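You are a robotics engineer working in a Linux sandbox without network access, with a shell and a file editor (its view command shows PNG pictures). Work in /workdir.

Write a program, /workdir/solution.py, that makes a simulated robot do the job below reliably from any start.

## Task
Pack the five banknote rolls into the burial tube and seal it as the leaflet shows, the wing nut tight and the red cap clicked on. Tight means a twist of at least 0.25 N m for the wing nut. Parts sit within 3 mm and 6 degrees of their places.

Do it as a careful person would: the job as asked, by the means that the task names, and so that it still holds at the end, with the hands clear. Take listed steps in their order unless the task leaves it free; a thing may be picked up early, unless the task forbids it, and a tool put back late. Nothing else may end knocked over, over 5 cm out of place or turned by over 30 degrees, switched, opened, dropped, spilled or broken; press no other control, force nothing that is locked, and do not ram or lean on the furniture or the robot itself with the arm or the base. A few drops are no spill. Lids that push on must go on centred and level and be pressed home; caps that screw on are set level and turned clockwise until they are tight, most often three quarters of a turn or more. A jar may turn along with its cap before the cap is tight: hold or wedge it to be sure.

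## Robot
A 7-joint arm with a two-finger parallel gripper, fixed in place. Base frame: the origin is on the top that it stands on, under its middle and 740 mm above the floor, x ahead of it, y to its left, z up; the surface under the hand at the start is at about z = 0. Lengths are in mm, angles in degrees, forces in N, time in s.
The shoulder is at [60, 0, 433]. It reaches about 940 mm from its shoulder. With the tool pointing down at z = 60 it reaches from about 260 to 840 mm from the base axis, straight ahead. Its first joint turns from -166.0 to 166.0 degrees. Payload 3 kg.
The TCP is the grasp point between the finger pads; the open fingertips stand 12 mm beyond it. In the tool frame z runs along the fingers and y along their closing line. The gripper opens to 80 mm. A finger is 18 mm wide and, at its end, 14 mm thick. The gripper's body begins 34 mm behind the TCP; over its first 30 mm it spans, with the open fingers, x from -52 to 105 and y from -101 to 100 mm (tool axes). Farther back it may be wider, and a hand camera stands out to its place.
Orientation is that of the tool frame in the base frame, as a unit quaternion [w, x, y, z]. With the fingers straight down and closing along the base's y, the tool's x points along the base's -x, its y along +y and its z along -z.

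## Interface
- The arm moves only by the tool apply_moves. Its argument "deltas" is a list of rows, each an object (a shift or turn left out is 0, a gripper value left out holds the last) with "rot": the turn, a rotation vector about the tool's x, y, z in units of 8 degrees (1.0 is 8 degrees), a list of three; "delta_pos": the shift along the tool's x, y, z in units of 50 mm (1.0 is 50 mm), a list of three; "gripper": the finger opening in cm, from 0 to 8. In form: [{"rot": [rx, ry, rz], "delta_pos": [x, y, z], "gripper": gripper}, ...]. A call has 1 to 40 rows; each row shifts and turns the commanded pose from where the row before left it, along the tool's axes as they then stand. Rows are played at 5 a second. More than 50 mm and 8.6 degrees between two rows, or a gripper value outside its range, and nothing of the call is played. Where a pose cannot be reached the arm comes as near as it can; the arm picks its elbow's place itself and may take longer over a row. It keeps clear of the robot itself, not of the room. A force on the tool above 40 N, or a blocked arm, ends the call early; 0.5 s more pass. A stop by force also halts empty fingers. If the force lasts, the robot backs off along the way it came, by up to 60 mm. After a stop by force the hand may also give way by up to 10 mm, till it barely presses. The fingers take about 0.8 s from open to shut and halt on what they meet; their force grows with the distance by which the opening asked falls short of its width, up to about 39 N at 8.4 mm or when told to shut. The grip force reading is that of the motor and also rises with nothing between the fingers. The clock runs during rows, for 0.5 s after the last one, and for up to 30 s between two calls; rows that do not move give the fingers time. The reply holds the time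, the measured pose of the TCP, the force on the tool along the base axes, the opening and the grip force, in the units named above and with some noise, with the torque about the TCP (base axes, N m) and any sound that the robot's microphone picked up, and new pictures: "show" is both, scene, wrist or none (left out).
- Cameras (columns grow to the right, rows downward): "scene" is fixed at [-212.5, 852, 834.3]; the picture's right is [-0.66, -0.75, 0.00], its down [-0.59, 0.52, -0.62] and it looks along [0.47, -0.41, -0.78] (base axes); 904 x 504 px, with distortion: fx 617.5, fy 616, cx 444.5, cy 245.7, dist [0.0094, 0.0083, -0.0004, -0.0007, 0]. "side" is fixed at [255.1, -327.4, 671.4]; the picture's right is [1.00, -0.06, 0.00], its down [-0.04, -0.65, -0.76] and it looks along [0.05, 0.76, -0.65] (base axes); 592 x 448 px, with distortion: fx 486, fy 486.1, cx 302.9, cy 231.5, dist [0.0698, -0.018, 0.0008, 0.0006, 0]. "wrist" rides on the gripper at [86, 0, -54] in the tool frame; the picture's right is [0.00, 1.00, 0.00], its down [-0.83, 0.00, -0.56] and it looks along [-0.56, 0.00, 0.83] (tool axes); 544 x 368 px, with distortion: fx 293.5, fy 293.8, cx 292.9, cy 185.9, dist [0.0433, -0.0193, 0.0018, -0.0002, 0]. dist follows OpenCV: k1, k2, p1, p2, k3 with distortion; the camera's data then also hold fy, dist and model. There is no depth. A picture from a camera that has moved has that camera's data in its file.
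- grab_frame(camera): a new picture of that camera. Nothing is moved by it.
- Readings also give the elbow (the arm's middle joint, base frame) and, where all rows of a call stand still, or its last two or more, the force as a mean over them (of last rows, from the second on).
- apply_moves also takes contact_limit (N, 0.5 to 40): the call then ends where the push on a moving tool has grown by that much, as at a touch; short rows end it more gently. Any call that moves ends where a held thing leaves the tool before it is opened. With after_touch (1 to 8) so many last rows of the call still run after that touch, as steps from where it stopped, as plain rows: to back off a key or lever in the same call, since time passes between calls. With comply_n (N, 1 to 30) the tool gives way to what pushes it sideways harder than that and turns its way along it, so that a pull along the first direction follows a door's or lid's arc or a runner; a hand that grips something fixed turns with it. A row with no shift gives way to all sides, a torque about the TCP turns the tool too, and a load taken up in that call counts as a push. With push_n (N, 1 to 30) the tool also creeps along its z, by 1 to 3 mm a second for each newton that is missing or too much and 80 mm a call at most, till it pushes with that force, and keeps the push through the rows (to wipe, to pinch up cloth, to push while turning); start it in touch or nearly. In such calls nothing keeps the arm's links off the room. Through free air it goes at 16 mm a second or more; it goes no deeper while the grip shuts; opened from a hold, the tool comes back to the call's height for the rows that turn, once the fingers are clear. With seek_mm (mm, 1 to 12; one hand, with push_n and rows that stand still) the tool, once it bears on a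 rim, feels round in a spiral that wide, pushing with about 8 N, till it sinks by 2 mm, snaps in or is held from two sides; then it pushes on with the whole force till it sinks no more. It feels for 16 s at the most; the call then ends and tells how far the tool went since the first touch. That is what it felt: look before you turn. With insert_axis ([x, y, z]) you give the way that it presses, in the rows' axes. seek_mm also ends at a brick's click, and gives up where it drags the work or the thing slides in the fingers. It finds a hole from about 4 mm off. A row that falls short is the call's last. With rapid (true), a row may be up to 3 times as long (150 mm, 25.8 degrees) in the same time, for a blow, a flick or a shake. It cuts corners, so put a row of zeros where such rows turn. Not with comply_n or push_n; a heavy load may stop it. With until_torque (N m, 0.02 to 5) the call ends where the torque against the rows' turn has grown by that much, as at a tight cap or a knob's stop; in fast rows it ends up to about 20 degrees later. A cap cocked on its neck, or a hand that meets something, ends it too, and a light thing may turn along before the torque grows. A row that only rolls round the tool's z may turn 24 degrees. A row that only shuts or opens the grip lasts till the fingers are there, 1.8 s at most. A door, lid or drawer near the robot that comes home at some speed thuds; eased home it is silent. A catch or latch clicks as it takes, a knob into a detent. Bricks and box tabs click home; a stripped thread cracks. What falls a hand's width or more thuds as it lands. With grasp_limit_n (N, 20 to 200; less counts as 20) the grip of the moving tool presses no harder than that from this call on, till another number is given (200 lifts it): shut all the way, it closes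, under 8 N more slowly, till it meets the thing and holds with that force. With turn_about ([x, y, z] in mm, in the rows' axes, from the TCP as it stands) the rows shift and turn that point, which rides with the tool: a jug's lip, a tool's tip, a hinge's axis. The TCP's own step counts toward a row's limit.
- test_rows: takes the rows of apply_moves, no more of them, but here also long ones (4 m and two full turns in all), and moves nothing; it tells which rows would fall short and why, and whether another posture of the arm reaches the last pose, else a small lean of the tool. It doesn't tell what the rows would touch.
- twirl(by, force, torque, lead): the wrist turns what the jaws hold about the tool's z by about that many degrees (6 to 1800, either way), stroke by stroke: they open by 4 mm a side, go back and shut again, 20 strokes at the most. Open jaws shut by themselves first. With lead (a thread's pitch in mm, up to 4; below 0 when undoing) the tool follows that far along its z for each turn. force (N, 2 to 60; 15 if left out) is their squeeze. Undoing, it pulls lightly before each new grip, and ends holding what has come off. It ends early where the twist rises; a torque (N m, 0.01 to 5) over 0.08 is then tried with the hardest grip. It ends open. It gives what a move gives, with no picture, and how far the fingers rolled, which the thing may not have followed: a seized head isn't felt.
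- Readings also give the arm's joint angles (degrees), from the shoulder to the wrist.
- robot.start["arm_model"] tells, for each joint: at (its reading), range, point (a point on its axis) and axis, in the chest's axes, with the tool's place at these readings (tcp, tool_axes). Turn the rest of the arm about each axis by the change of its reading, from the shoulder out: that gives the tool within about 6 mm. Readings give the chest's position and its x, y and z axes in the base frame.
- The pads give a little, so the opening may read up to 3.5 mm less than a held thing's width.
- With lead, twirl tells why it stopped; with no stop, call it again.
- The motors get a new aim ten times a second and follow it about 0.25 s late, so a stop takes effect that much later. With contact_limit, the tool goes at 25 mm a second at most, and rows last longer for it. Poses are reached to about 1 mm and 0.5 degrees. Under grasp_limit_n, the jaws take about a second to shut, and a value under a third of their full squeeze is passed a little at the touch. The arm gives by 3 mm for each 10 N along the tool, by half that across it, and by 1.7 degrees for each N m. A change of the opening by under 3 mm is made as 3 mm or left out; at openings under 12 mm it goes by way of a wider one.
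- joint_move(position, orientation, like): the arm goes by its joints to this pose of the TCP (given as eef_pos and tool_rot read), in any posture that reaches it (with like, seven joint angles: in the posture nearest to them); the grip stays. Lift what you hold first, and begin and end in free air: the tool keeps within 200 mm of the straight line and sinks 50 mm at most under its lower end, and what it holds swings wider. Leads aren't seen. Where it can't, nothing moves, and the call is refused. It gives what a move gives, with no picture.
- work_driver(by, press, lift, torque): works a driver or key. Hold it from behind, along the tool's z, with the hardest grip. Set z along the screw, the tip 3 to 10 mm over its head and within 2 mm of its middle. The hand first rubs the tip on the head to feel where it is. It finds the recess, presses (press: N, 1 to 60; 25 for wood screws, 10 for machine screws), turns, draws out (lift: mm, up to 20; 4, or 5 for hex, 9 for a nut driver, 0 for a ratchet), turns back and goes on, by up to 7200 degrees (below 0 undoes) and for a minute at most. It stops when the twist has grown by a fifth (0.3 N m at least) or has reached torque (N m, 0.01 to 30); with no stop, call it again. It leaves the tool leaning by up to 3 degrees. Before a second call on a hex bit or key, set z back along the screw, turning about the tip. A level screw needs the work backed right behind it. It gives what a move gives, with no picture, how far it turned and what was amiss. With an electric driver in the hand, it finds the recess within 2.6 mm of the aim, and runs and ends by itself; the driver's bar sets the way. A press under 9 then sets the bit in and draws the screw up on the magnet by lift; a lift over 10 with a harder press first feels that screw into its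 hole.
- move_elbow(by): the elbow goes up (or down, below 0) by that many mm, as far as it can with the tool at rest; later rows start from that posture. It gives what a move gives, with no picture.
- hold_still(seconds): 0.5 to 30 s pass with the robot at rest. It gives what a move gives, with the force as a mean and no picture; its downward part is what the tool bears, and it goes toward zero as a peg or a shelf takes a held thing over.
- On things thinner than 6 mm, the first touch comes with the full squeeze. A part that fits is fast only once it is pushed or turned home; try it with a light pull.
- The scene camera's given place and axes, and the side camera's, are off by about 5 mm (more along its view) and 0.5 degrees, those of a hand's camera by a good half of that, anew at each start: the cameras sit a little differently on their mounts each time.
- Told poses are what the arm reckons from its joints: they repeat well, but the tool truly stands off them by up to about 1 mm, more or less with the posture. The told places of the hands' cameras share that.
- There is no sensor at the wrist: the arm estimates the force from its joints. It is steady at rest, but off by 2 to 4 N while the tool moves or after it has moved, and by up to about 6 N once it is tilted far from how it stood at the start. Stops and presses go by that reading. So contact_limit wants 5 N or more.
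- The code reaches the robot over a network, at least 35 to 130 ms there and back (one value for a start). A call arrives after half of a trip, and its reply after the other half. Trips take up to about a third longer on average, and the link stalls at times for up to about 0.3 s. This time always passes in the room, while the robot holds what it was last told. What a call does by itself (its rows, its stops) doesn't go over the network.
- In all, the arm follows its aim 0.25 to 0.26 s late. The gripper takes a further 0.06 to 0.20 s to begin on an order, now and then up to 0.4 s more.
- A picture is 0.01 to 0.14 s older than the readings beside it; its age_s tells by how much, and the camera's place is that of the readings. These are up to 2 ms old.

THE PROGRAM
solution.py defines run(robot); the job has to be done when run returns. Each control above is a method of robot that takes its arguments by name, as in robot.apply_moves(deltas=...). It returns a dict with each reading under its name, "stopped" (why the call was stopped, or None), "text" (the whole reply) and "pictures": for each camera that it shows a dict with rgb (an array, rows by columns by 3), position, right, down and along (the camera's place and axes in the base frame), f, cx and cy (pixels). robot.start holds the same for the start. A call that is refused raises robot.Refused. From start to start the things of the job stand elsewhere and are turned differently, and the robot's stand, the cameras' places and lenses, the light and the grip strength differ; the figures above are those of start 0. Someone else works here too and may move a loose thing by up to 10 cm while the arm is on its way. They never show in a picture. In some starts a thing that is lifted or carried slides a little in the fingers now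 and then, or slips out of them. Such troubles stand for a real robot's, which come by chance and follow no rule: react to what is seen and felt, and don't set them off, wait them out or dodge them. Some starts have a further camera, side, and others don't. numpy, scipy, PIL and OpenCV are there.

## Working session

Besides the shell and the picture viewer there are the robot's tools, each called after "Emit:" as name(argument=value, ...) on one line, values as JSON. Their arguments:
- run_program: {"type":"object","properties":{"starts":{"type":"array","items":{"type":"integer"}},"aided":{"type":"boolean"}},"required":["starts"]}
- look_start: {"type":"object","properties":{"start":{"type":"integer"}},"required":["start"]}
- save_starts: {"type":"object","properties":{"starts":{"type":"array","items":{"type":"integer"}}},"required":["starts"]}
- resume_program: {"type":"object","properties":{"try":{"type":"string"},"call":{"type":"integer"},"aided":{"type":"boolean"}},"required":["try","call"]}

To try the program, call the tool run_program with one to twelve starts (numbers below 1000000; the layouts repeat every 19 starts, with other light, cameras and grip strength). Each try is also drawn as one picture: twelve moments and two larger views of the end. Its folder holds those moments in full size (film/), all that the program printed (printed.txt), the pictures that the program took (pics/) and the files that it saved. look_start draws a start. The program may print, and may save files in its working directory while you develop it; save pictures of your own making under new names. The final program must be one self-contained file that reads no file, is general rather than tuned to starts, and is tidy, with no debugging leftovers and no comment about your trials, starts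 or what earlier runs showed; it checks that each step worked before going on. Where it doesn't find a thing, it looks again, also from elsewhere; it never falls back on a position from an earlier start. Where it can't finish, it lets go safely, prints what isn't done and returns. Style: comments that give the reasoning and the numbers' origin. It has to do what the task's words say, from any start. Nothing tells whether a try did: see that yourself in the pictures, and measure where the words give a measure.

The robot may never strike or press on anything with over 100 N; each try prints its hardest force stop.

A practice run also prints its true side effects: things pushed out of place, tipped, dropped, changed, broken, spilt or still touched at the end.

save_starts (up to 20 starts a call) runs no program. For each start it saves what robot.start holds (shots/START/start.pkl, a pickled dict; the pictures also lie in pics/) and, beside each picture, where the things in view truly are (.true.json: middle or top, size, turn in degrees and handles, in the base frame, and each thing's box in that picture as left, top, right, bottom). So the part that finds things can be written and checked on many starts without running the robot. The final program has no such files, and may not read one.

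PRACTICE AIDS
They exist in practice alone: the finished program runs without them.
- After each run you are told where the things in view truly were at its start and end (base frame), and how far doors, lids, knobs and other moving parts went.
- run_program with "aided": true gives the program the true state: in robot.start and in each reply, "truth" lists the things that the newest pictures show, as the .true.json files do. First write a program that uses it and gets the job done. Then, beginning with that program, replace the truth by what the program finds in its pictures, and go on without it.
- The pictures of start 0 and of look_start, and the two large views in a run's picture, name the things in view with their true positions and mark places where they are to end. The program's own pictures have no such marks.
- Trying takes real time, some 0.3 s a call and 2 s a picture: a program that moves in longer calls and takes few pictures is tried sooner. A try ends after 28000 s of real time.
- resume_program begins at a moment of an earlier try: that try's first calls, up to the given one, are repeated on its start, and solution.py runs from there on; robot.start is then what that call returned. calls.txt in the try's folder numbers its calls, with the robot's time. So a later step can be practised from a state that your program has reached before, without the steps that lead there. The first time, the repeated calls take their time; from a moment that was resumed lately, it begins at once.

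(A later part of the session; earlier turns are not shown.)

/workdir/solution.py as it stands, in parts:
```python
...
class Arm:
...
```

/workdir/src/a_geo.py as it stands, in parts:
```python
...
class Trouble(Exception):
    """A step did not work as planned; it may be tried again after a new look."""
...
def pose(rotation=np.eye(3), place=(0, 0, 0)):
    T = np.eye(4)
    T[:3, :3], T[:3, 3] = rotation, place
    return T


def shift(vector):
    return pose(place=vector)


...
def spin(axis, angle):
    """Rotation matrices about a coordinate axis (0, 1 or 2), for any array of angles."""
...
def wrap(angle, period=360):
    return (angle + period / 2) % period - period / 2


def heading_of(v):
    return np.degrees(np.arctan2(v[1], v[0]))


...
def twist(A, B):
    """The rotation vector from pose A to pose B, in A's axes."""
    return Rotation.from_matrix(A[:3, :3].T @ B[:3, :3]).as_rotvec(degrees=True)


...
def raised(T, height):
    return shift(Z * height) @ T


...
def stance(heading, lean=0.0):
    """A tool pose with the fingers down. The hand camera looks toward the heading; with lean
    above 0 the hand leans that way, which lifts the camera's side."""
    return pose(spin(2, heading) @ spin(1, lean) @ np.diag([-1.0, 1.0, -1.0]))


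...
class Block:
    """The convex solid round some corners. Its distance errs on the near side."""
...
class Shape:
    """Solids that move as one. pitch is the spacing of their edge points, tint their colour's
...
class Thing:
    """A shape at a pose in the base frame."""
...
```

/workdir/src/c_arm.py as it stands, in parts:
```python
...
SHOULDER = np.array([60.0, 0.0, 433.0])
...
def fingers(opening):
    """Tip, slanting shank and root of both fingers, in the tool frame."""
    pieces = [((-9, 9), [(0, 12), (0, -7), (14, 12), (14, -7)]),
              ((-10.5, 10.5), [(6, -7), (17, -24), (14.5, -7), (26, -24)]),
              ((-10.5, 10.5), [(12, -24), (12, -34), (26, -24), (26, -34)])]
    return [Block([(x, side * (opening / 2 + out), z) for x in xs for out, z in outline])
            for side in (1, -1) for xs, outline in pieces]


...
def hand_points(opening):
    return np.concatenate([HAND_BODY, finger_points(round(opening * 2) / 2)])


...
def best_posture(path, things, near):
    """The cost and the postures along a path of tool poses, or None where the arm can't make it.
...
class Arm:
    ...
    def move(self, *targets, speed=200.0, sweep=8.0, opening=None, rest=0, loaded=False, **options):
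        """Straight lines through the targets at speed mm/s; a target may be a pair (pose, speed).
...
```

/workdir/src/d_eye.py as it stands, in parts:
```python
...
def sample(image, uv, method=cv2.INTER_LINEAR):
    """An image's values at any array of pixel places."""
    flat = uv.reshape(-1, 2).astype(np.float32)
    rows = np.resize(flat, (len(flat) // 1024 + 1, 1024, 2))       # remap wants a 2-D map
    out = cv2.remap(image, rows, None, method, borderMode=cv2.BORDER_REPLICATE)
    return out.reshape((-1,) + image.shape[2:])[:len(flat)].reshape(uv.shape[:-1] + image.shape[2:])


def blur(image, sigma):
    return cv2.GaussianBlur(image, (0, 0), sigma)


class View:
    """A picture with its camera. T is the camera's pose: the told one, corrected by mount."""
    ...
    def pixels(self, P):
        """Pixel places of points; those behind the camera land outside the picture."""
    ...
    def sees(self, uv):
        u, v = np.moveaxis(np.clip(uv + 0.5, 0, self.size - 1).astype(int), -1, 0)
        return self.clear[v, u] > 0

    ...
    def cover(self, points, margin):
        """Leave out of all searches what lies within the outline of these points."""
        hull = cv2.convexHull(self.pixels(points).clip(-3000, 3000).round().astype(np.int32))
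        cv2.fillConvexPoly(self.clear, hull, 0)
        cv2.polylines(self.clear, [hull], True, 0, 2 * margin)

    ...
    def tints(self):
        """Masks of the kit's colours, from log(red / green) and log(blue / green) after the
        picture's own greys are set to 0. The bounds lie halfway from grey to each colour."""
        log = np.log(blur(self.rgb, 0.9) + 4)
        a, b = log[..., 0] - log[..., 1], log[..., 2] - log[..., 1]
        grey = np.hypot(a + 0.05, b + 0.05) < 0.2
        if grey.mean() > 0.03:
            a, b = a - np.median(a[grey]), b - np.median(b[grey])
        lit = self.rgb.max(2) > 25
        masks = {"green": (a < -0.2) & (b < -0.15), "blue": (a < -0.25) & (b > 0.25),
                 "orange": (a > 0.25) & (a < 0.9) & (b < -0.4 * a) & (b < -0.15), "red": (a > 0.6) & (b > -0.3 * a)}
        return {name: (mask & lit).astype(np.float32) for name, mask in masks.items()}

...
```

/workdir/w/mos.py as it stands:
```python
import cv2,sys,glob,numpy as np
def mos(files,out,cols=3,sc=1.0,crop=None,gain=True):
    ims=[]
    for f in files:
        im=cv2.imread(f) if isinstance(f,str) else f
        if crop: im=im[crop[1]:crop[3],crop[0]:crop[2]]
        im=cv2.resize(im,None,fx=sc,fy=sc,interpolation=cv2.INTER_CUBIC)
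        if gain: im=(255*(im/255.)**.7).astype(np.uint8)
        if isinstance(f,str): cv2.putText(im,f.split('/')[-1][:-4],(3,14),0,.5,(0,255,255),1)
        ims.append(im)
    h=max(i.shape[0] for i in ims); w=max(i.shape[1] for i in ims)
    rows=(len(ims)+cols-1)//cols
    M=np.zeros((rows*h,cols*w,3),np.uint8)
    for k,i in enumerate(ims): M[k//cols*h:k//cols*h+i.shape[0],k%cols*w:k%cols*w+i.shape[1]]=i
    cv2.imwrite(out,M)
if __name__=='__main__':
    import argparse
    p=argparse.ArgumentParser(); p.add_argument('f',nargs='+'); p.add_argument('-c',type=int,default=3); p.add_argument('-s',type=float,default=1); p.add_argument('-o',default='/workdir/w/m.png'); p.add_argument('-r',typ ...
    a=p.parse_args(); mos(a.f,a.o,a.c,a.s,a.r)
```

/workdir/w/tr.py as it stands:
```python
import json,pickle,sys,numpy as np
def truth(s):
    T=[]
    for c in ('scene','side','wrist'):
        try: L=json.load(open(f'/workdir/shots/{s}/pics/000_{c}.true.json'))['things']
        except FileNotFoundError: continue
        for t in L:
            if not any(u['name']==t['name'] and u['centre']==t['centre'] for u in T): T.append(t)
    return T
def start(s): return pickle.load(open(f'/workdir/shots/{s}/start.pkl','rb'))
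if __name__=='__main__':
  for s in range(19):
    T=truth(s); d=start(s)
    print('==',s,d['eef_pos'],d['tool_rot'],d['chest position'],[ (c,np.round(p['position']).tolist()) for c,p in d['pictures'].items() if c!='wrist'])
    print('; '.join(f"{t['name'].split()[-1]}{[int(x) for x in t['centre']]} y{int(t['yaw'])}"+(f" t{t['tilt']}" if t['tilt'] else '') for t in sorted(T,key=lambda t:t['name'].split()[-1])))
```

View /workdir/w/m.png

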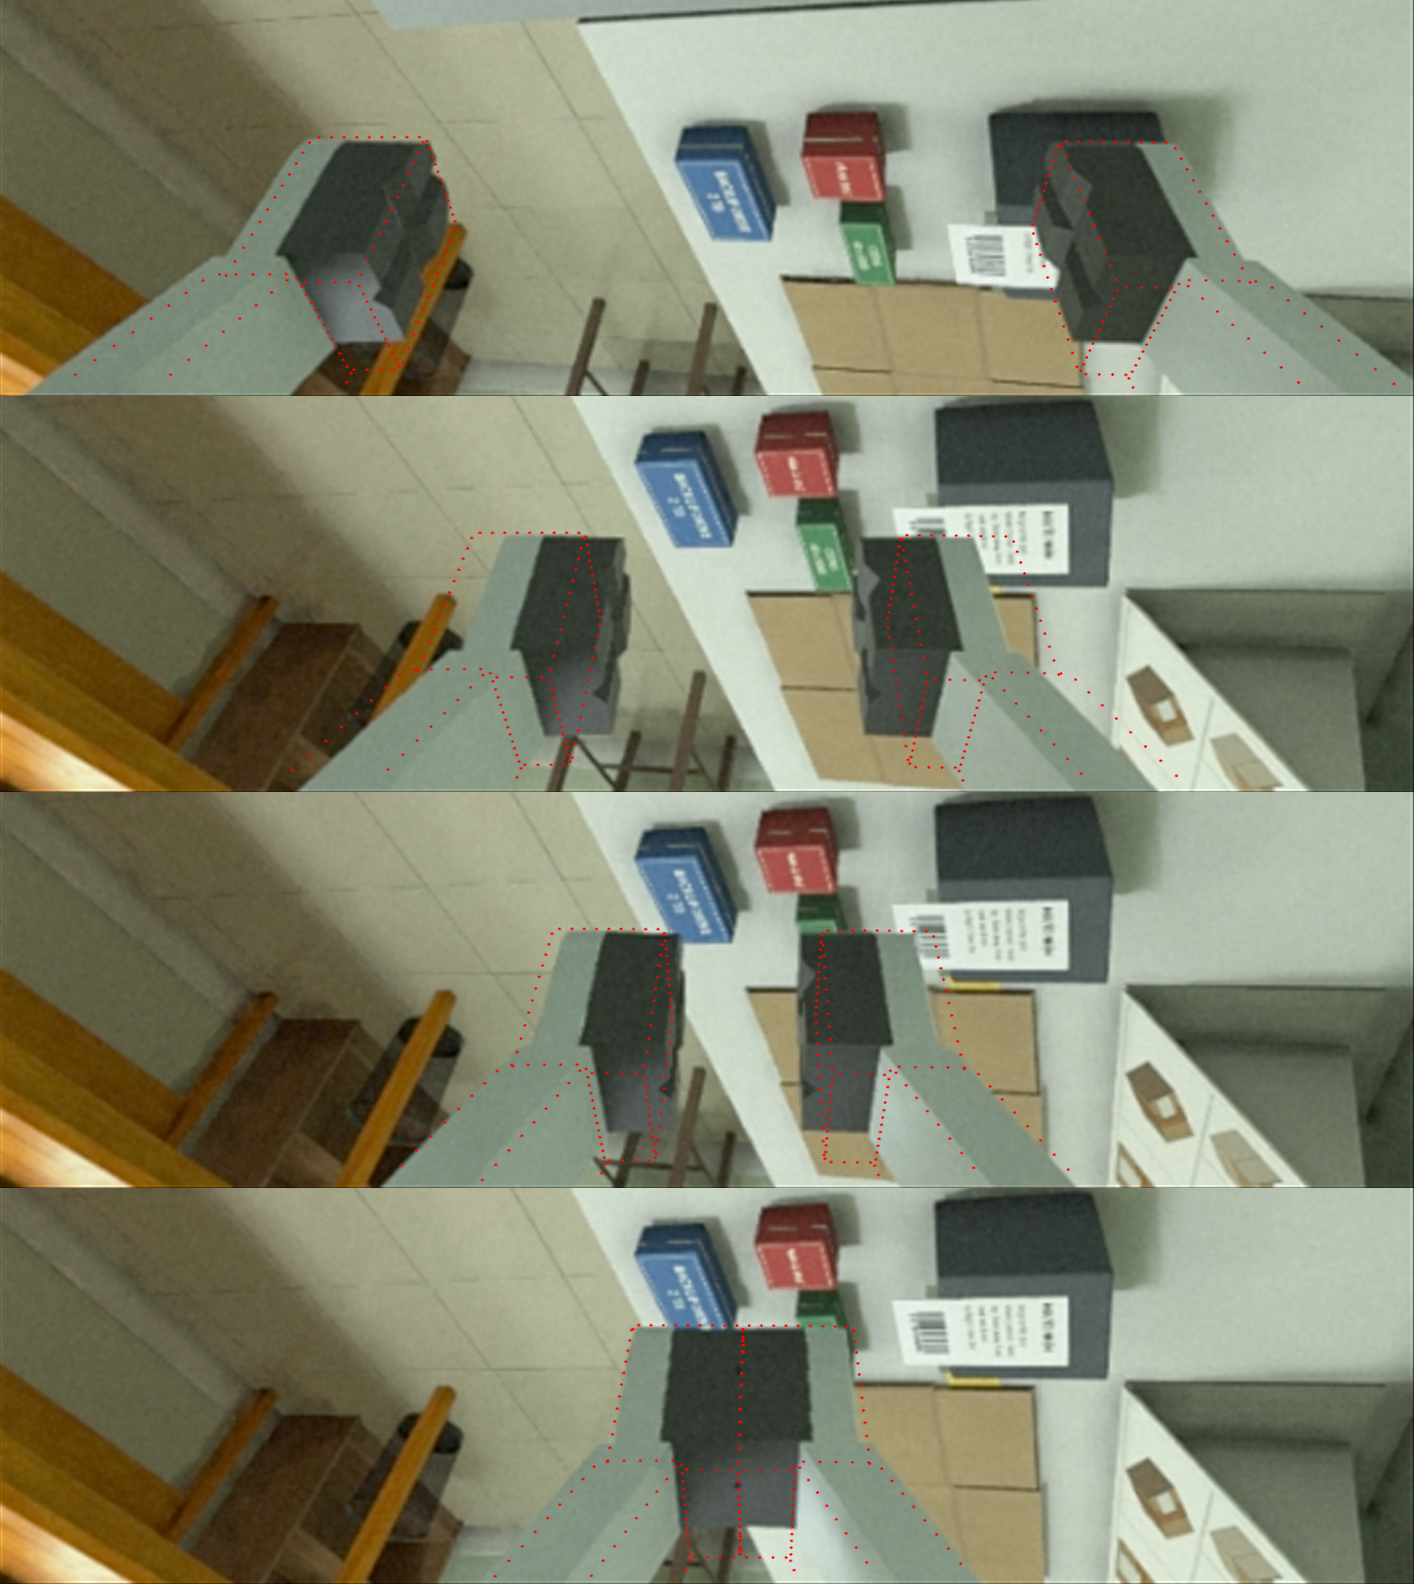

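```bash
cd /workdir; python3 - <<'E'
s=open('src/c_arm.py').read()
a=s.index('    pieces = [((-9, 9)'); b=s.index('    return [Block([(x, side')
s=s[:a]+'''    pieces = [((-9, 9), [(0, 12), (0, -3.5), (14, 12), (14, -3.5)]),
              ((-10, 10), [(6, -3.5), (15, -24), (15.5, -3.5), (31, -24)]),
              ((-10.5, 10.5), [(12, -24), (12, -34), (31, -24), (31, -34)])]
'''+s[b:]
open('src/c_arm.py','w').write(s)
E
cat > src/e_find.py <<'E'

# ---------------------------------------------------------------------------------------------
# Finding things in pictures

def level_grid(xs, ys, z=0.0):
    return np.stack(np.broadcast_arrays(xs[None], ys[:, None], z), -1).astype(float)


def rough_board(views):
    """The board's pose to about a centimetre: the rectangle of its size that holds most of the
    green seen on the table, and has least green round it."""
    steps = np.arange(-1100, 1101, 8.0)
    grid = level_grid(steps, steps, BOARD_TOP)
    green = np.max([sample(v.tints["green"], uv) * v.sees(uv) for v in views for uv in [v.pixels(grid)]], axis=0)
    green[norm(grid, axis=2) > 1050] = 0
    window, found = level_grid(*[np.arange(-400, 401, 8.0)] * 2), []
    for yaw in range(-90, 90, 3):
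        outside = (np.abs((window @ spin(2, yaw))[..., :2]) - BOARD_HALF + 6).max(2)
        kernel = np.clip(-outside / 8, -1, 1) * (outside < 40)
        kernel += 0.3 * np.clip(-outside / 150, 0, 1)       # of equals, take the centred one
        fitness = cv2.filter2D(green, -1, kernel, borderType=cv2.BORDER_CONSTANT)
        found.append((fitness.max(), yaw, grid.reshape(-1, 3)[fitness.argmax()] * [1, 1, 0]))
    fitness, yaw, place = max(found, key=lambda f: f[0])
    if fitness < 250:       # under a tenth of the board
        return None
    outward = spin(2, yaw)[:, 0] @ (place - SHOULDER) > 0
    return pose(spin(2, yaw if outward else yaw + 180), place)

E
cat > w/t2.py <<'E'
exec(open('/workdir/w/lib.py').read())
import tr
ims=[]
for s in range(19):
    st=tr.start(s); V={k:View(p) for k,p in st['pictures'].items()}
    f=[t for t in tr.truth(s) if 'foot' in t['name']][0]; yaw=f['yaw']+90; B=pose(spin(2,yaw),f['centre'][:2]+[0])@shift([-30,0,0])
    t=time.time(); out=[]
    for keys in (('scene','side','wrist'),('scene','wrist')):
        R=rough_board([V[k] for k in keys]); 
        out.append(None if R is None else ((inv(B)@R)[:2,3].round(),round(heading_of((inv(B)@R)[:,0]))))
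    print(s,out,round(time.time()-t,2))
    v=V['scene']; im=v.rgb[:,:,::-1].astype(np.uint8).copy()
    for k,c in dict(green=(0,255,0),blue=(255,0,0),orange=(0,160,255),red=(0,0,255)).items(): im[v.tints[k]>0]=c
    ims.append(cv2.resize(im,(400,230),interpolation=cv2.INTER_AREA))
mos(ims,'/workdir/w/m.png',4,gain=False)
E
python3 w/t2.py
```

```text
0 [(array([-2., -4.]), 0), (array([ 6., -4.]), 0)] 0.65
1 [(array([10., 10.]), 0), (array([10., 10.]), 0)] 0.58
2 [(array([-2., -2.]), 0), (array([-10.,  -2.]), 0)] 0.62
3 [(array([ -2., 122.]), 0), (array([ -2., 130.]), 0)] 0.62
4 [(array([-2.,  4.]), 0), (array([-2., -4.]), 0)] 0.67
5 [(array([ -7., 170.]), 3), (array([ 33., 311.]), 129)] 0.58
6 [(array([-2., 18.]), 0), (array([-10.,  26.]), 0)] 0.59
7 [(array([-2.,  4.]), 0), (array([-2., -4.]), 0)] 0.62
8 [(array([6., 0.]), 0), (array([6., 0.]), 0)] 0.59
9 [(array([ 6., 12.]), 0), (array([ 6., 12.]), 0)] 0.61
10 [(array([-7.,  1.]), 0), (array([ -7., -10.]), 0)] 0.55
11 [(array([6., 4.]), 0), (array([14., 12.]), 0)] 0.6
12 [(array([-2.,  4.]), 0), (array([-2.,  4.]), 0)] 0.61
13 [(array([-2.,  4.]), 0), (array([22., 20.]), 0)] 0.57
14 [(array([-2.,  2.]), 0), (array([ 6., -6.]), 0)] 0.62
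15 [(array([-2.,  0.]), 0), (array([6., 0.]), 0)] 0.61
16 [(array([-2., -2.]), 3), (array([ 6., -2.]), 3)] 0.7
17 [(array([ 6., 10.]), 0), (array([-2., 10.]), 0)] 0.68
18 [(array([-2.,  4.]), 0), (array([ -2., 100.]), 0)] 0.56
```

View /workdir/w/m.png

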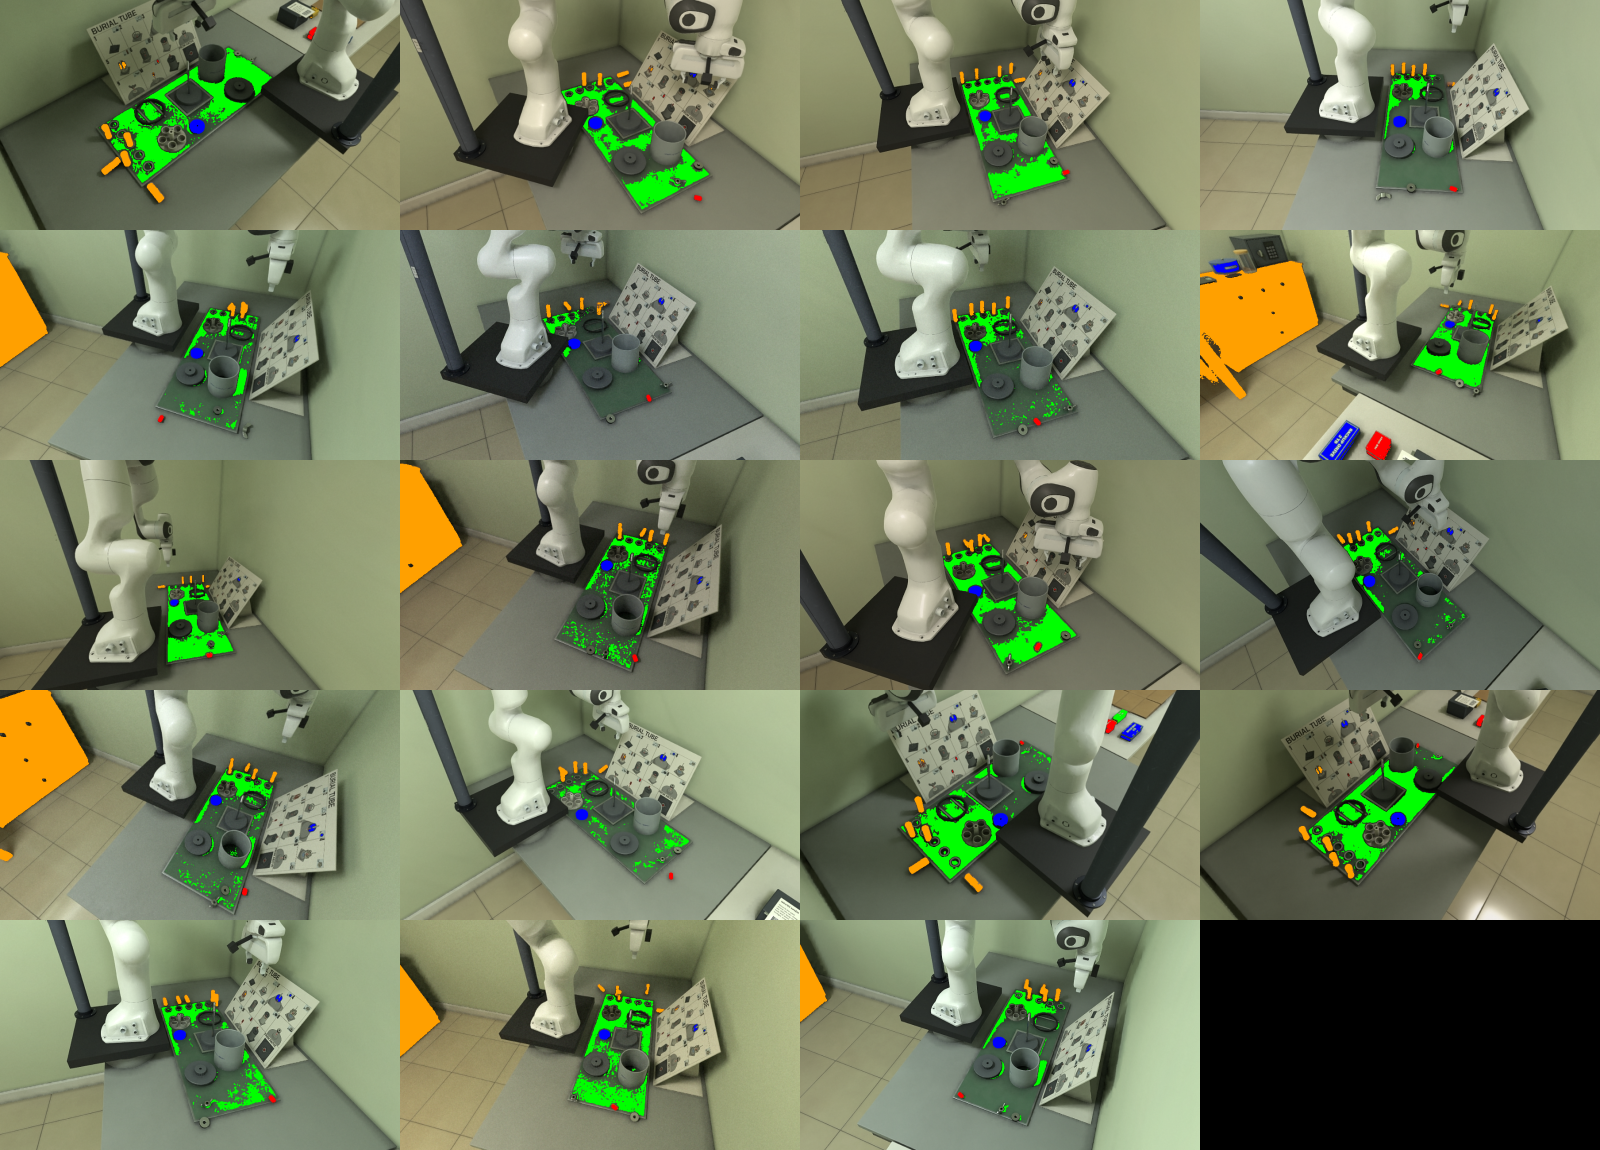

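```bash
cd /workdir; cat > w/t3.py <<'E'
exec(open('/workdir/w/lib.py').read())
import tr
for s in range(19):
    st=tr.start(s)
    f=[t for t in tr.truth(s) if 'foot' in t['name']][0]; yaw=f['yaw']+90; B=pose(spin(2,yaw),f['centre'][:2]+[0])@shift([-30,0,0])
    o=f'{s:2d}'
    for k,p in st['pictures'].items():
        v=View(p); log=np.log(blur(v.rgb,1.5)+4); ab=np.dstack([log[...,0]-log[...,1],log[...,2]-log[...,1]])
        a,b=ab[...,0],ab[...,1]; g=np.hypot(a+.05,b+.05)<.2
        o+=f' |{k[:2]} gy{np.median(ab[g],0)*100//1}'
        for nm,P in (('B',level_grid(np.arange(-120,120,10.),np.arange(-330,-260,10.),8)),('T',level_grid(np.arange(-100,100,10.),np.arange(-470,-400,10.),0)),('W',level_grid(np.arange(450,550,10.),np.arange(-470,-400,10.),0))):
            uv=v.pixels(put(B,P.reshape(-1,3))); uv=uv[v.sees(uv)]
            if len(uv)>20: o+=f' {nm}{np.median(sample(ab,uv),0)*100//1}'
    print(o.replace('.','').replace('[ ','[').replace('  ',' '))
E
python3 w/t3.py
```

```text
 0 |sc gy[-8 -20] B[-32 -40] T[-7 -18] W[-7 -24] |wr gy[-6 -22] B[-29 -40] W[-7 -29] |si gy[-5 -20] B[-30 -40]
 1 |sc gy[ 1 -17] B[-22 -33] T[ 0 -17] W[-2 -29] |wr gy[-3 -16] |si gy[-1 -14] B[-24 -30] T[-1 -14] W[-4 -26]
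 2 |sc gy[-1 -17] B[-24 -34] T[-1 -18] W[-4 -28] |wr gy[-1 -20] W[-5 -29] |si gy[-1 -19] B[-24 -36] T[-1 -20] W[-4 -31]
 3 |sc gy[-6 -19] B[-28 -27] T[-5 -11] W[-7 -22] |wr gy[-11 -12] |si gy[-8 -14] B[-9 -23] T[-9 -22] W[-9 -22]
 4 |sc gy[-11 -15] B[-32 -29] T[-10 -13] |wr gy[-10 -13] W[-8 -15] |si gy[-9 -14] B[-32 -29] T[-9 -14]
 5 |sc gy[-8 -14] B[-31 -22] T[-8 -6] W[-9 -17] |wr gy[-9 -15] |si gy[-4 -14] B[-27 -22] T[-4 -5]
 6 |sc gy[-9 -14] B[-32 -27] T[-9 -12] W[-10 -23] |wr gy[-9 -18] |si gy[-4 -16] B[-26 -31] T[-4 -15] W[-4 -26]
 7 |sc gy[-5 -18] B[-29 -36] T[-5 -17] |wr gy[-4 -21] B[-29 -41] W[-9 -30] |si gy[-4 -18] B[-29 -37] T[-5 -17]
 8 |sc gy[-4 -19] B[-27 -37] T[-4 -20] W[-7 -30] |wr gy[-2 -23] |si gy[ 0 -21] B[-23 -40]
 9 |sc gy[-3 -15] B[-25 -29] T[-2 -13] |wr gy[-7 -12] |si gy[-8 -14] B[-29 -25] T[-7 -10]
10 |sc gy[ 0 -16] B[-23 -33] T[-1 -17] W[-3 -27] |wr gy[-2 -18] |si gy[-6 -15] B[-27 -30] T[-6 -14] W[-9 -25]
11 |sc gy[-10 -13] B[-32 -26] T[-9 -10] W[-11 -23] |wr gy[-1 -16] W[ 0 -15] |si gy[-4 -15] B[-27 -29] T[-4 -13] W[-6 -26]
12 |sc gy[-8 -15] B[-31 -28] T[-7 -11] |wr gy[-10 -24] |si gy[-3 -15] B[-26 -31] T[-4 -15]
13 |sc gy[-8 -16] B[-30 -30] T[-8 -14] W[-10 -24] |wr gy[-1 -19] |si gy[-3 -15] B[-26 -31] T[-3 -15]
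14 |sc gy[-9 -16] B[-30 -29] T[-10 -25] W[-7 -20] |wr gy[-6 -17] |si gy[-7 -16] B[-30 -32] T[-7 -16]
15 |sc gy[-3 -19] B[-25 -33] T[-2 -17] W[-2 -26] |wr gy[-9 -16] B[-19 -24] W[-11 -23] |si gy[-4 -16] B[-26 -31] T[-4 -15]
16 |sc gy[-10 -16] B[-32 -30] T[-10 -14] W[-11 -24] |wr gy[-2 -21] W[-6 -30] |si gy[-5 -17] B[-29 -33] T[-6 -17] W[-7 -27]
17 |sc gy[-2 -20] B[-25 -37] T[-2 -20] |wr gy[ 0 -21] W[ 1 -21] |si gy[-2 -20] B[-23 -35] T[-3 -20] W[-6 -30]
18 |sc gy[-11 -16] B[-33 -27] T[-10 -11] |wr gy[-5 -17] |si gy[-8 -13] B[-31 -29] T[-9 -13]
```

```bash
cd /workdir; python3 - <<'E'
s=open('src/d_eye.py').read()
s=s.replace("grey = np.hypot(a + 0.05, b + 0.05) < 0.2","grey = np.hypot(a + 0.05, b + 0.15) < 0.17      # the room's light is a little yellow")
s=s.replace('"green": (a < -0.2) & (b < -0.15)','"green": (blur(a, 1.2) < -0.13) & (b < 0)')
open('src/d_eye.py','w').write(s)
E
python3 w/t2.py | tr -d '\n' | sed 's/array//g; s/  */ /g'; echo
cat > src/f_bench.py <<'E'

# ---------------------------------------------------------------------------------------------
# The bench: what is where, and the looks that keep this up to date

# Joint moves keep above this layer, so they clear even things that were moved unseen: with the
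# route's margin it is as high as the pipe, the tallest loose thing.
LOW_LAYER = Thing(Shape([box((-1500, 1500), (-1500, 1500), (-300, 102))], 500), np.eye(4))
TRAVEL_HEIGHT = 135.0


class Bench:
    def __init__(self, robot):
        self.robot, self.arm = robot, Arm(robot)
        self.mount = np.eye(4)
        self.camera = inv(self.arm.tool) @ View(robot.start["pictures"]["wrist"]).told
        self.loose, self.built, self.views = [], [], []
        self.held = None        # the thing in the hand, posed in the tool frame

    def lay_out(self, board):
        self.board, self.table = Thing(BOARD, board), Thing(TABLE, np.eye(4))
        self.frame, self.fittings, self.walls = (Thing(s, board) for s in (FRAME, FITTINGS, WALLS))
        self.foot = Thing(FOOT, board @ shift(FOOT_PLACE))
        self.leaflet = Thing(LEAFLET, board @ shift(LEAFLET_PLACE))

    def things(self, *but):
        every = [self.table, self.board, self.frame, self.fittings, self.walls, self.foot, self.leaflet, STAND]
        return [t for t in every + self.built + self.loose if not any(t is b for b in but)]

    def body(self):
        """Points all over the hand and its load, in the tool frame."""
        load = [put(self.held.T, self.held.shape.skin)] if self.held else []
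        return np.concatenate([hand_points(self.arm.width)] + load)

    def travel(self, q):
        self.arm.travel(q, self.things() + [LOW_LAYER], self.body()[::3])

    def look(self):
        """A picture from the hand at rest, without the fingers."""
        self.arm.move(rest=1, loaded=True, show="wrist")
        view = View(self.arm.reply["pictures"]["wrist"], self.mount)
        for block in fingers(self.arm.width):
            view.cover(put(self.arm.tool, block.corners), 3)
        return view

    def look_at(self, target, distance, facing=None, period=360, lean=34):
        """Bring the hand camera that far from a point, heading near facing if the arm can."""
        things, points, options = self.things() + [LOW_LAYER], self.body()[::3], []
        for heading, slant in itertools.product(range(0, 360, 15), (0, 12, 24)):
            T = stance(heading, lean - slant)
            eye = T @ self.camera
            T = shift(target - eye[:3, 2] * distance - eye[:3, 3]) @ T
            T = raised(T, max(0, TRAVEL_HEIGHT - put(T, points)[:, 2].min()))
            cost = slant + (0 if facing is None else 0.8 * abs(wrap(heading - facing, period)))
            options.append((cost + 0.05 * norm(twist(self.arm.tool, T)), T))
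        best = (np.inf, None)
        for cost, T in sorted(options, key=lambda o: o[0]):
            if cost + 25 > best[0]:
                break
            if gap(put(T, points), things + [TRUNK]) > 25:
                found = best_posture([T], things, self.arm.q)
                if found and cost + found[0] < best[0]:
                    best = cost + found[0], found[1][-1]
        if best[1] is None:
            raise Trouble("no place to look from")
        self.travel(best[1])
        return self.look()

E
cat > w/build.py <<'E'
import glob,sys
s=''.join(open(f).read() for f in sorted(glob.glob('/workdir/src/[a-y]_*.py')))
for f in sys.argv[1:]: s+='\n\n'+open(f).read()
compile(s,'solution.py','exec'); open('/workdir/solution.py','w').write(s); print(s.count('\n'),'lines')
E
cat > w/d1.py <<'E'
def run(robot):
    import pickle,time
    b=Bench(robot); log=[]; T={}
    def note(r):
        for t in r.get('truth',[]):
            T[(t['name'],tuple(np.round(np.array(t['centre'])/3)))]=t
    note(robot.start)
    B=rough_board([View(p) for p in robot.start['pictures'].values()]); b.lay_out(B)
    def shot(tag,*a,**k):
        t=time.process_time()
        try: v=b.look_at(*a,**k)
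        except Trouble as e: print(tag,'TROUBLE',e); return
        r=b.arm.reply; note(r); print(tag,round(r['clock'],1),round(time.process_time()-t,1),r['joint angles'],r['eef_pos'])
        log.append(dict(tag=tag,pic=dict(r['pictures']['wrist']),tool=b.arm.tool,width=b.arm.width,truth=r.get('truth')))
    h=heading_of(B[:,0])
    ys=[-380,-190,0,190,380]
    if put(inv(B),b.arm.tool[:3,3])[1]>0: ys=ys[::-1]
    for y in ys: shot('survey',put(B,[0,y,0]),420,h,180)
    for d in (-90,0,90): shot('foot',put(B,[30,0,60]),290,h+d,lean=22)
    for t in list(T.values()):
        if any(k in t['name'] for k in('nut','washer','cap')) or 'banknote' in t['name'] and t['tilt']>45:
            c=np.array(t['centre'],float); shot(t['name'],c,230)
            if 'banknote' not in t['name']: shot(t['name'],c,230,heading_of(-b.arm.tool[:,0])+70,lean=10)
    pickle.dump(dict(log=log,truth=list(T.values()),B=B),open('log.pkl','wb'))
E
python3 w/build.py w/d1.py
```

```text
0 [(([-2., -4.]), 0), (([ 6., -4.]), 0)] 0.691 [(([5., 4.]), 0), (([10., 10.]), 0)] 0.672 [(([-2., -2.]), 0), (([-2., -2.]), 0)] 0.663 [(([-2., 10.]), 0), (([-2., 18.]), 0)] 0.874 [(([-2., -4.]), 0), (([ -2., -12.]), 0)] 0.635 [(([5., 0.]), 0), (([10., -6.]), 0)] 0.616 [(([-2., 2.]), 0), (([-2., 10.]), 0)] 0.657 [(([-2., 4.]), 0), (([-2., -4.]), 0)] 0.638 [(([6., 8.]), 0), (([6., 0.]), 0)] 0.589 [(([6., 4.]), 0), (([14., 4.]), 0)] 0.6610 [(([-7., 1.]), 0), (([ -7., -10.]), 0)] 0.611 [(([ 6., -4.]), 0), (([14., 4.]), 0)] 0.5812 [(([-2., 4.]), 0), (([-2., 4.]), 0)] 0.5613 [(([-2., 12.]), 0), (([14., 12.]), 0)] 0.5914 [(([-2., -6.]), 0), (([ 6., -14.]), 0)] 0.7515 [(([-2., 0.]), 0), (([6., 0.]), 0)] 0.716 [(([-2., -2.]), 0), (([-2., -2.]), 0)] 0.6817 [(([ 6., 10.]), 0), (([-2., 10.]), 0)] 0.5818 [(([-2., 4.]), 0), (([-2.,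 -4.]), 0)] 0.56
941 lines
```

Emit:
run_program(starts=[3,5,7], aided=true)

```text
start 3: the program ran to its end; ended at 25 s after 19 calls; force stops 0; side effects: none; picture: runs/006_start3/film.png
truly, at the start (base frame, mm): seal ring middle [388.0, 210.0, 17.0], turned -90.0 degrees; drying puck middle [236.0, 10.0, 15.0], turned -41.0 degrees; roll carrier middle [240.0, 220.0, 32.0], turned -90.0 degrees; orange banknote roll middle [509.0, 302.0, 12.0], turned 90.0 degrees; orange banknote roll middle [357.0, 386.0, 41.0], turned -147.0 degrees; orange banknote roll middle [294.0, 370.0, 41.0], turned -90.0 degrees; orange banknote roll middle [180.0, 371.0, 41.0], turned 57.0 degrees; orange banknote roll middle [240.0, 393.0, 41.0], turned 44.0 degrees; drain pipe middle [388.0, -110.0, 63.0], turned -90.0 degrees; tube lid middle [240.0, -125.0, 24.0], turned -90.0 degrees; sealing washer middle [290.0, -297.0, 13.0], turned -118.0 degrees; wing nut middle [197.0, -329.0, 8.0], turned 13.0 degrees; rod cap middle [433.0, -293.0, 16.0], turned 170.0 degrees; burial tube leaflet middle [583.0, 50.0, 133.0], turned -90.0 degrees; tube foot middle [348.0, 50.0, 101.0], turned -90.0 degrees; green parts board middle [318.0, 50.0, 8.0], turned -90.0 degrees
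truly, at the end (base frame, mm): seal ring middle [388.0, 210.0, 17.0], turned -90.0 degrees; drying puck middle [236.0, 10.0, 15.0], turned -41.0 degrees; roll carrier middle [240.0, 220.0, 32.0], turned -90.0 degrees; orange banknote roll middle [509.0, 302.0, 12.0], turned 90.0 degrees; orange banknote roll middle [357.0, 386.0, 41.0], turned -147.0 degrees; orange banknote roll middle [294.0, 370.0, 41.0], turned -90.0 degrees; orange banknote roll middle [180.0, 371.0, 41.0], turned 57.0 degrees; orange banknote roll middle [240.0, 393.0, 41.0], turned 44.0 degrees; drain pipe middle [388.0, -110.0, 63.0], turned -90.0 degrees; tube lid middle [240.0, -125.0, 24.0], turned -90.0 degrees; sealing washer middle [290.0, -297.0, 13.0], turned -118.0 degrees; wing nut middle [197.0, -329.0, 8.0], turned 13.0 degrees; rod cap middle [433.0, -293.0, 16.0], turned 170.0 degrees; burial tube leaflet middle [583.0, 50.0, 133.0], turned -90.0 degrees; tube foot middle [348.0, 50.0, 101.0], turned -90.0 degrees; green parts board middle [318.0, 50.0, 8.0], turned -90.0 degrees
survey 2.9 0.0 [45.6, 16.8, 2.4, 111.6, 24.5, 77.0, 37.0] [354.5, 439.6, 327.0]
survey 5.3 0.0 [36.4, -2.0, -4.2, 136.1, 17.5, 76.3, 23.5] [353.9, 249.3, 327.0]
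survey 7.6 0.0 [13.5, -12.8, -5.0, 147.6, 4.0, 79.0, 7.1] [354.4, 59.5, 327.3]
survey 9.9 0.0 [-14.3, -10.1, -3.9, 144.9, -10.7, 78.1, -12.5] [354.5, -130.4, 326.9]
survey 12.2 0.0 [-24.3, 4.4, -14.9, 128.5, -20.1, 75.6, -29.4] [354.0, -320.4, 327.1]
foot 15.2 0.1 [3.5, -17.9, 1.5, 165.3, 22.6, 49.6, 32.5] [343.9, 62.1, 260.4]
foot 17.4 0.0 [10.5, -14.3, -0.6, 160.7, 4.5, 55.2, 6.7] [343.0, 59.3, 260.7]
foot 20.0 0.0 [18.8, -18.9, 0.3, 166.5, -24.6, 47.8, -36.8] [345.3, 57.0, 260.4]
orange banknote roll 25.0 0.1 [43.2, 43.6, -1.5, 95.7, -17.8, 70.8, -22.7] [519.6, 340.0, 150.2]
sealing washer TROUBLE no clear way for the arm
sealing washer TROUBLE no clear way for the arm
wing nut TROUBLE no clear way for the arm
wing nut TROUBLE no clear way for the arm
rod cap TROUBLE no clear way for the arm
rod cap TROUBLE no clear way for the arm

start 5: the program ran to its end; ended at 31 s after 20 calls; force stops 0; side effects: none; picture: runs/006_start5/film.png
truly, at the start (base frame, mm): seal ring middle [387.0, -161.0, 17.0], turned -135.0 degrees; drying puck middle [221.0, -122.0, 15.0], turned -139.0 degrees; roll carrier middle [290.0, -50.0, 32.0], turned -135.0 degrees; orange banknote roll middle [503.0, -141.0, 41.0], turned 40.0 degrees; orange banknote roll middle [520.0, 45.0, 12.0], turned 136.0 degrees; orange banknote roll middle [602.0, -133.0, 12.0], turned -131.0 degrees; orange banknote roll middle [393.0, 90.0, 41.0], turned -39.0 degrees; orange banknote roll middle [516.0, -41.0, 41.0], turned -118.0 degrees; drain pipe middle [175.0, -368.0, 63.0], turned 38.0 degrees; tube lid middle [46.0, -293.0, 24.0], turned -135.0 degrees; sealing washer middle [-116.0, -397.0, 9.0], turned 60.0 degrees; wing nut middle [98.0, -551.0, 19.0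], turned 125.0 degrees; rod cap middle [13.0, -504.0, 16.0], turned -154.0 degrees; tube foot middle [246.0, -246.0, 101.0], turned -135.0 degrees; burial tube leaflet middle [412.0, -412.0, 133.0], turned -135.0 degrees; green parts board middle [225.0, -225.0, 8.0], turned -135.0 degrees
truly, at the end (base frame, mm): seal ring middle [387.0, -161.0, 17.0], turned -135.0 degrees; drying puck middle [221.0, -122.0, 15.0], turned -139.0 degrees; roll carrier middle [290.0, -50.0, 32.0], turned -135.0 degrees; orange banknote roll middle [503.0, -141.0, 41.0], turned 40.0 degrees; orange banknote roll middle [520.0, 45.0, 12.0], turned 136.0 degrees; orange banknote roll middle [602.0, -133.0, 12.0], turned -131.0 degrees; orange banknote roll middle [393.0, 90.0, 41.0], turned -39.0 degrees; orange banknote roll middle [516.0, -41.0, 41.0], turned -118.0 degrees; drain pipe middle [175.0, -368.0, 63.0], turned 38.0 degrees; tube lid middle [46.0, -293.0, 24.0], turned -135.0 degrees; sealing washer middle [-116.0, -397.0, 9.0], turned 60.0 degrees; wing nut middle [98.0, -551.0, 19.0], turned 125.0 degrees; rod cap middle [13.0, -504.0, 16.0], turned -154.0 degrees; burial tube leaflet middle [412.0, -412.0, 133.0], turned -135.0 degrees; tube foot middle [246.0, -246.0, 101.0], turned -135.0 degrees; green parts board middle [225.0, -225.0, 8.0], turned -135.0 degrees
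survey 3.0 0.0 [-0.5, 9.1, -6.2, 122.1, 21.6, 77.9, 27.9] [524.4, 12.5, 326.8]
survey 6.5 0.0 [-10.2, -5.4, -15.7, 139.5, 9.6, 78.4, 15.0] [389.6, -122.2, 326.6]
survey 9.0 0.0 [-43.8, -9.2, -6.9, 143.5, -4.2, 79.3, -3.3] [255.4, -257.0, 327.4]
survey 11.5 0.0 [-77.6, -16.5, -4.1, 150.9, -15.5, 64.6, -27.4] [72.4, -342.3, 328.1]
survey 14.2 0.0 [-89.7, 17.8, -0.1, 109.9, -23.6, 78.9, -34.7] [-12.8, -525.5, 327.1]
foot 17.5 0.0 [-63.6, -15.7, 4.0, 163.5, 27.7, 47.0, 38.5] [249.7, -247.5, 260.8]
foot 20.1 0.0 [-56.7, -10.4, 5.1, 156.5, -1.8, 55.9, -5.7] [247.7, -247.9, 261.0]
foot 22.7 0.0 [-46.3, -17.9, 0.4, 166.5, -32.6, 41.9, -49.5] [248.2, -250.5, 260.9]
orange banknote roll 27.4 0.0 [4.3, 36.9, -0.1, 107.7, 2.7, 69.4, 2.4] [560.5, 44.0, 149.9]
orange banknote roll 31.1 0.0 [-4.7, 46.0, -0.9, 91.5, -19.2, 72.4, -24.8] [636.7, -113.4, 149.8]
sealing washer TROUBLE no clear way for the arm
sealing washer TROUBLE no clear way for the arm
wing nut TROUBLE no clear way for the arm
wing nut TROUBLE no clear way for the arm
rod cap TROUBLE no clear way for the arm
rod cap TROUBLE no clear way for the arm

start 7: the program ran to its end; ended at 62 s after 36 calls; force stops 0; side effects: none; picture: runs/006_start7/film.png
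truly, at the start (base frame, mm): seal ring middle [388.0, 560.0, 17.0], turned -90.0 degrees; drying puck middle [233.0, 464.0, 15.0], turned -40.0 degrees; roll carrier middle [240.0, 570.0, 32.0], turned -90.0 degrees; orange banknote roll middle [425.0, 729.0, 41.0], turned 170.0 degrees; orange banknote roll middle [455.0, 661.0, 41.0], turned -3.0 degrees; orange banknote roll middle [295.0, 737.0, 41.0], turned 123.0 degrees; orange banknote roll middle [132.0, 699.0, 12.0], turned -91.0 degrees; orange banknote roll middle [215.0, 801.0, 12.0], turned 0.0 degrees; drain pipe middle [388.0, 240.0, 63.0], turned -90.0 degrees; tube lid middle [240.0, 225.0, 24.0], turned -90.0 degrees; sealing washer middle [386.0, 47.0, 11.0], turned 30.0 degrees; wing nut middle [450.0, 39.0, 14.0], turned -110.0 degrees; rod cap middle [293.0, 60.0, 16.0], turned -101.0 degrees; tube foot middle [348.0, 400.0, 101.0], turned -90.0 degrees; green parts board middle [318.0, 400.0, 8.0], turned -90.0 degrees; burial tube leaflet middle [583.0, 400.0, 133.0], turned -90.0 degrees
truly, at the end (base frame, mm): seal ring middle [388.0, 560.0, 17.0], turned -90.0 degrees; drying puck middle [233.0, 464.0, 15.0], turned -40.0 degrees; roll carrier middle [240.0, 570.0, 32.0], turned -90.0 degrees; orange banknote roll middle [425.0, 729.0, 41.0], turned 170.0 degrees; orange banknote roll middle [455.0, 661.0, 41.0], turned -3.0 degrees; orange banknote roll middle [295.0, 737.0, 41.0], turned 123.0 degrees; orange banknote roll middle [132.0, 699.0, 12.0], turned -91.0 degrees; orange banknote roll middle [215.0, 801.0, 12.0], turned 0.0 degrees; drain pipe middle [388.0, 240.0, 63.0], turned -90.0 degrees; tube lid middle [240.0, 225.0, 24.0], turned -90.0 degrees; sealing washer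 middle [386.0, 47.0, 11.0], turned 30.0 degrees; wing nut middle [450.0, 39.0, 14.0], turned -110.0 degrees; rod cap middle [293.0, 60.0, 16.0], turned -101.0 degrees; tube foot middle [348.0, 400.0, 101.0], turned -90.0 degrees; jewellery box middle [233.0, -307.0, 20.0], turned -90.0 degrees; green parts board middle [318.0, 400.0, 8.0], turned -90.0 degrees
survey 3.7 0.0 [4.4, -13.5, -1.1, 148.2, 1.7, 79.2, 2.7] [354.3, 23.0, 326.9]
survey 6.2 0.0 [30.3, -4.9, -2.1, 139.4, 15.5, 76.6, 20.3] [354.4, 213.3, 326.8]
survey 8.6 0.0 [45.1, 12.7, 0.4, 117.2, 23.8, 76.6, 34.3] [354.1, 403.3, 327.0]
survey 11.3 0.0 [55.2, 38.2, 0.8, 78.5, 27.0, 84.7, 48.2] [354.2, 593.8, 326.7]
survey 16.1 0.0 [82.0, 58.8, -1.1, 47.0, -34.5, 72.3, -88.0] [277.6, 784.4, 327.4]
foot 22.3 0.1 [64.9, 5.2, -7.2, 145.4, 49.9, 15.9, 101.1] [344.9, 407.2, 260.8]
foot 25.7 0.0 [55.1, 12.7, -5.1, 127.7, 21.4, 56.0, 35.4] [342.8, 403.0, 261.1]
foot 28.7 0.0 [56.0, 14.9, 2.1, 123.8, -13.6, 61.1, -22.9] [346.7, 401.2, 260.8]
orange banknote roll 32.4 0.0 [94.2, 68.2, 0.0, 51.4, -27.7, 82.3, -46.7] [98.1, 719.0, 150.3]
orange banknote roll 34.8 0.0 [86.7, 65.8, 0.2, 60.2, -43.5, 51.3, -80.9] [176.7, 791.0, 149.6]
sealing washer 39.8 0.2 [17.2, 20.9, -3.1, 138.1, -9.4, 54.6, -8.2] [420.3, 66.3, 150.2]
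sealing washer 42.6 0.0 [0.0, 9.0, -1.7, 162.1, -57.7, 11.1, -49.9] [392.0, 28.2, 152.2]
wing nut 44.9 0.0 [18.9, 16.0, 0.3, 148.3, -64.6, 38.2, -25.8] [440.5, 76.8, 150.8]
wing nut 50.7 0.1 [8.9, 15.4, -4.8, 157.8, -8.6, -3.0, -167.0] [470.2, 39.2, 155.0]
rod cap 57.0 0.1 [29.6, 9.7, -1.8, 158.0, -24.5, 44.6, -9.6] [313.5, 93.3, 152.9]
rod cap 62.0 0.1 [64.1, 15.9, -59.6, 160.2, -130.3, -7.8, 2.0] [307.5, 46.7, 157.0]
```

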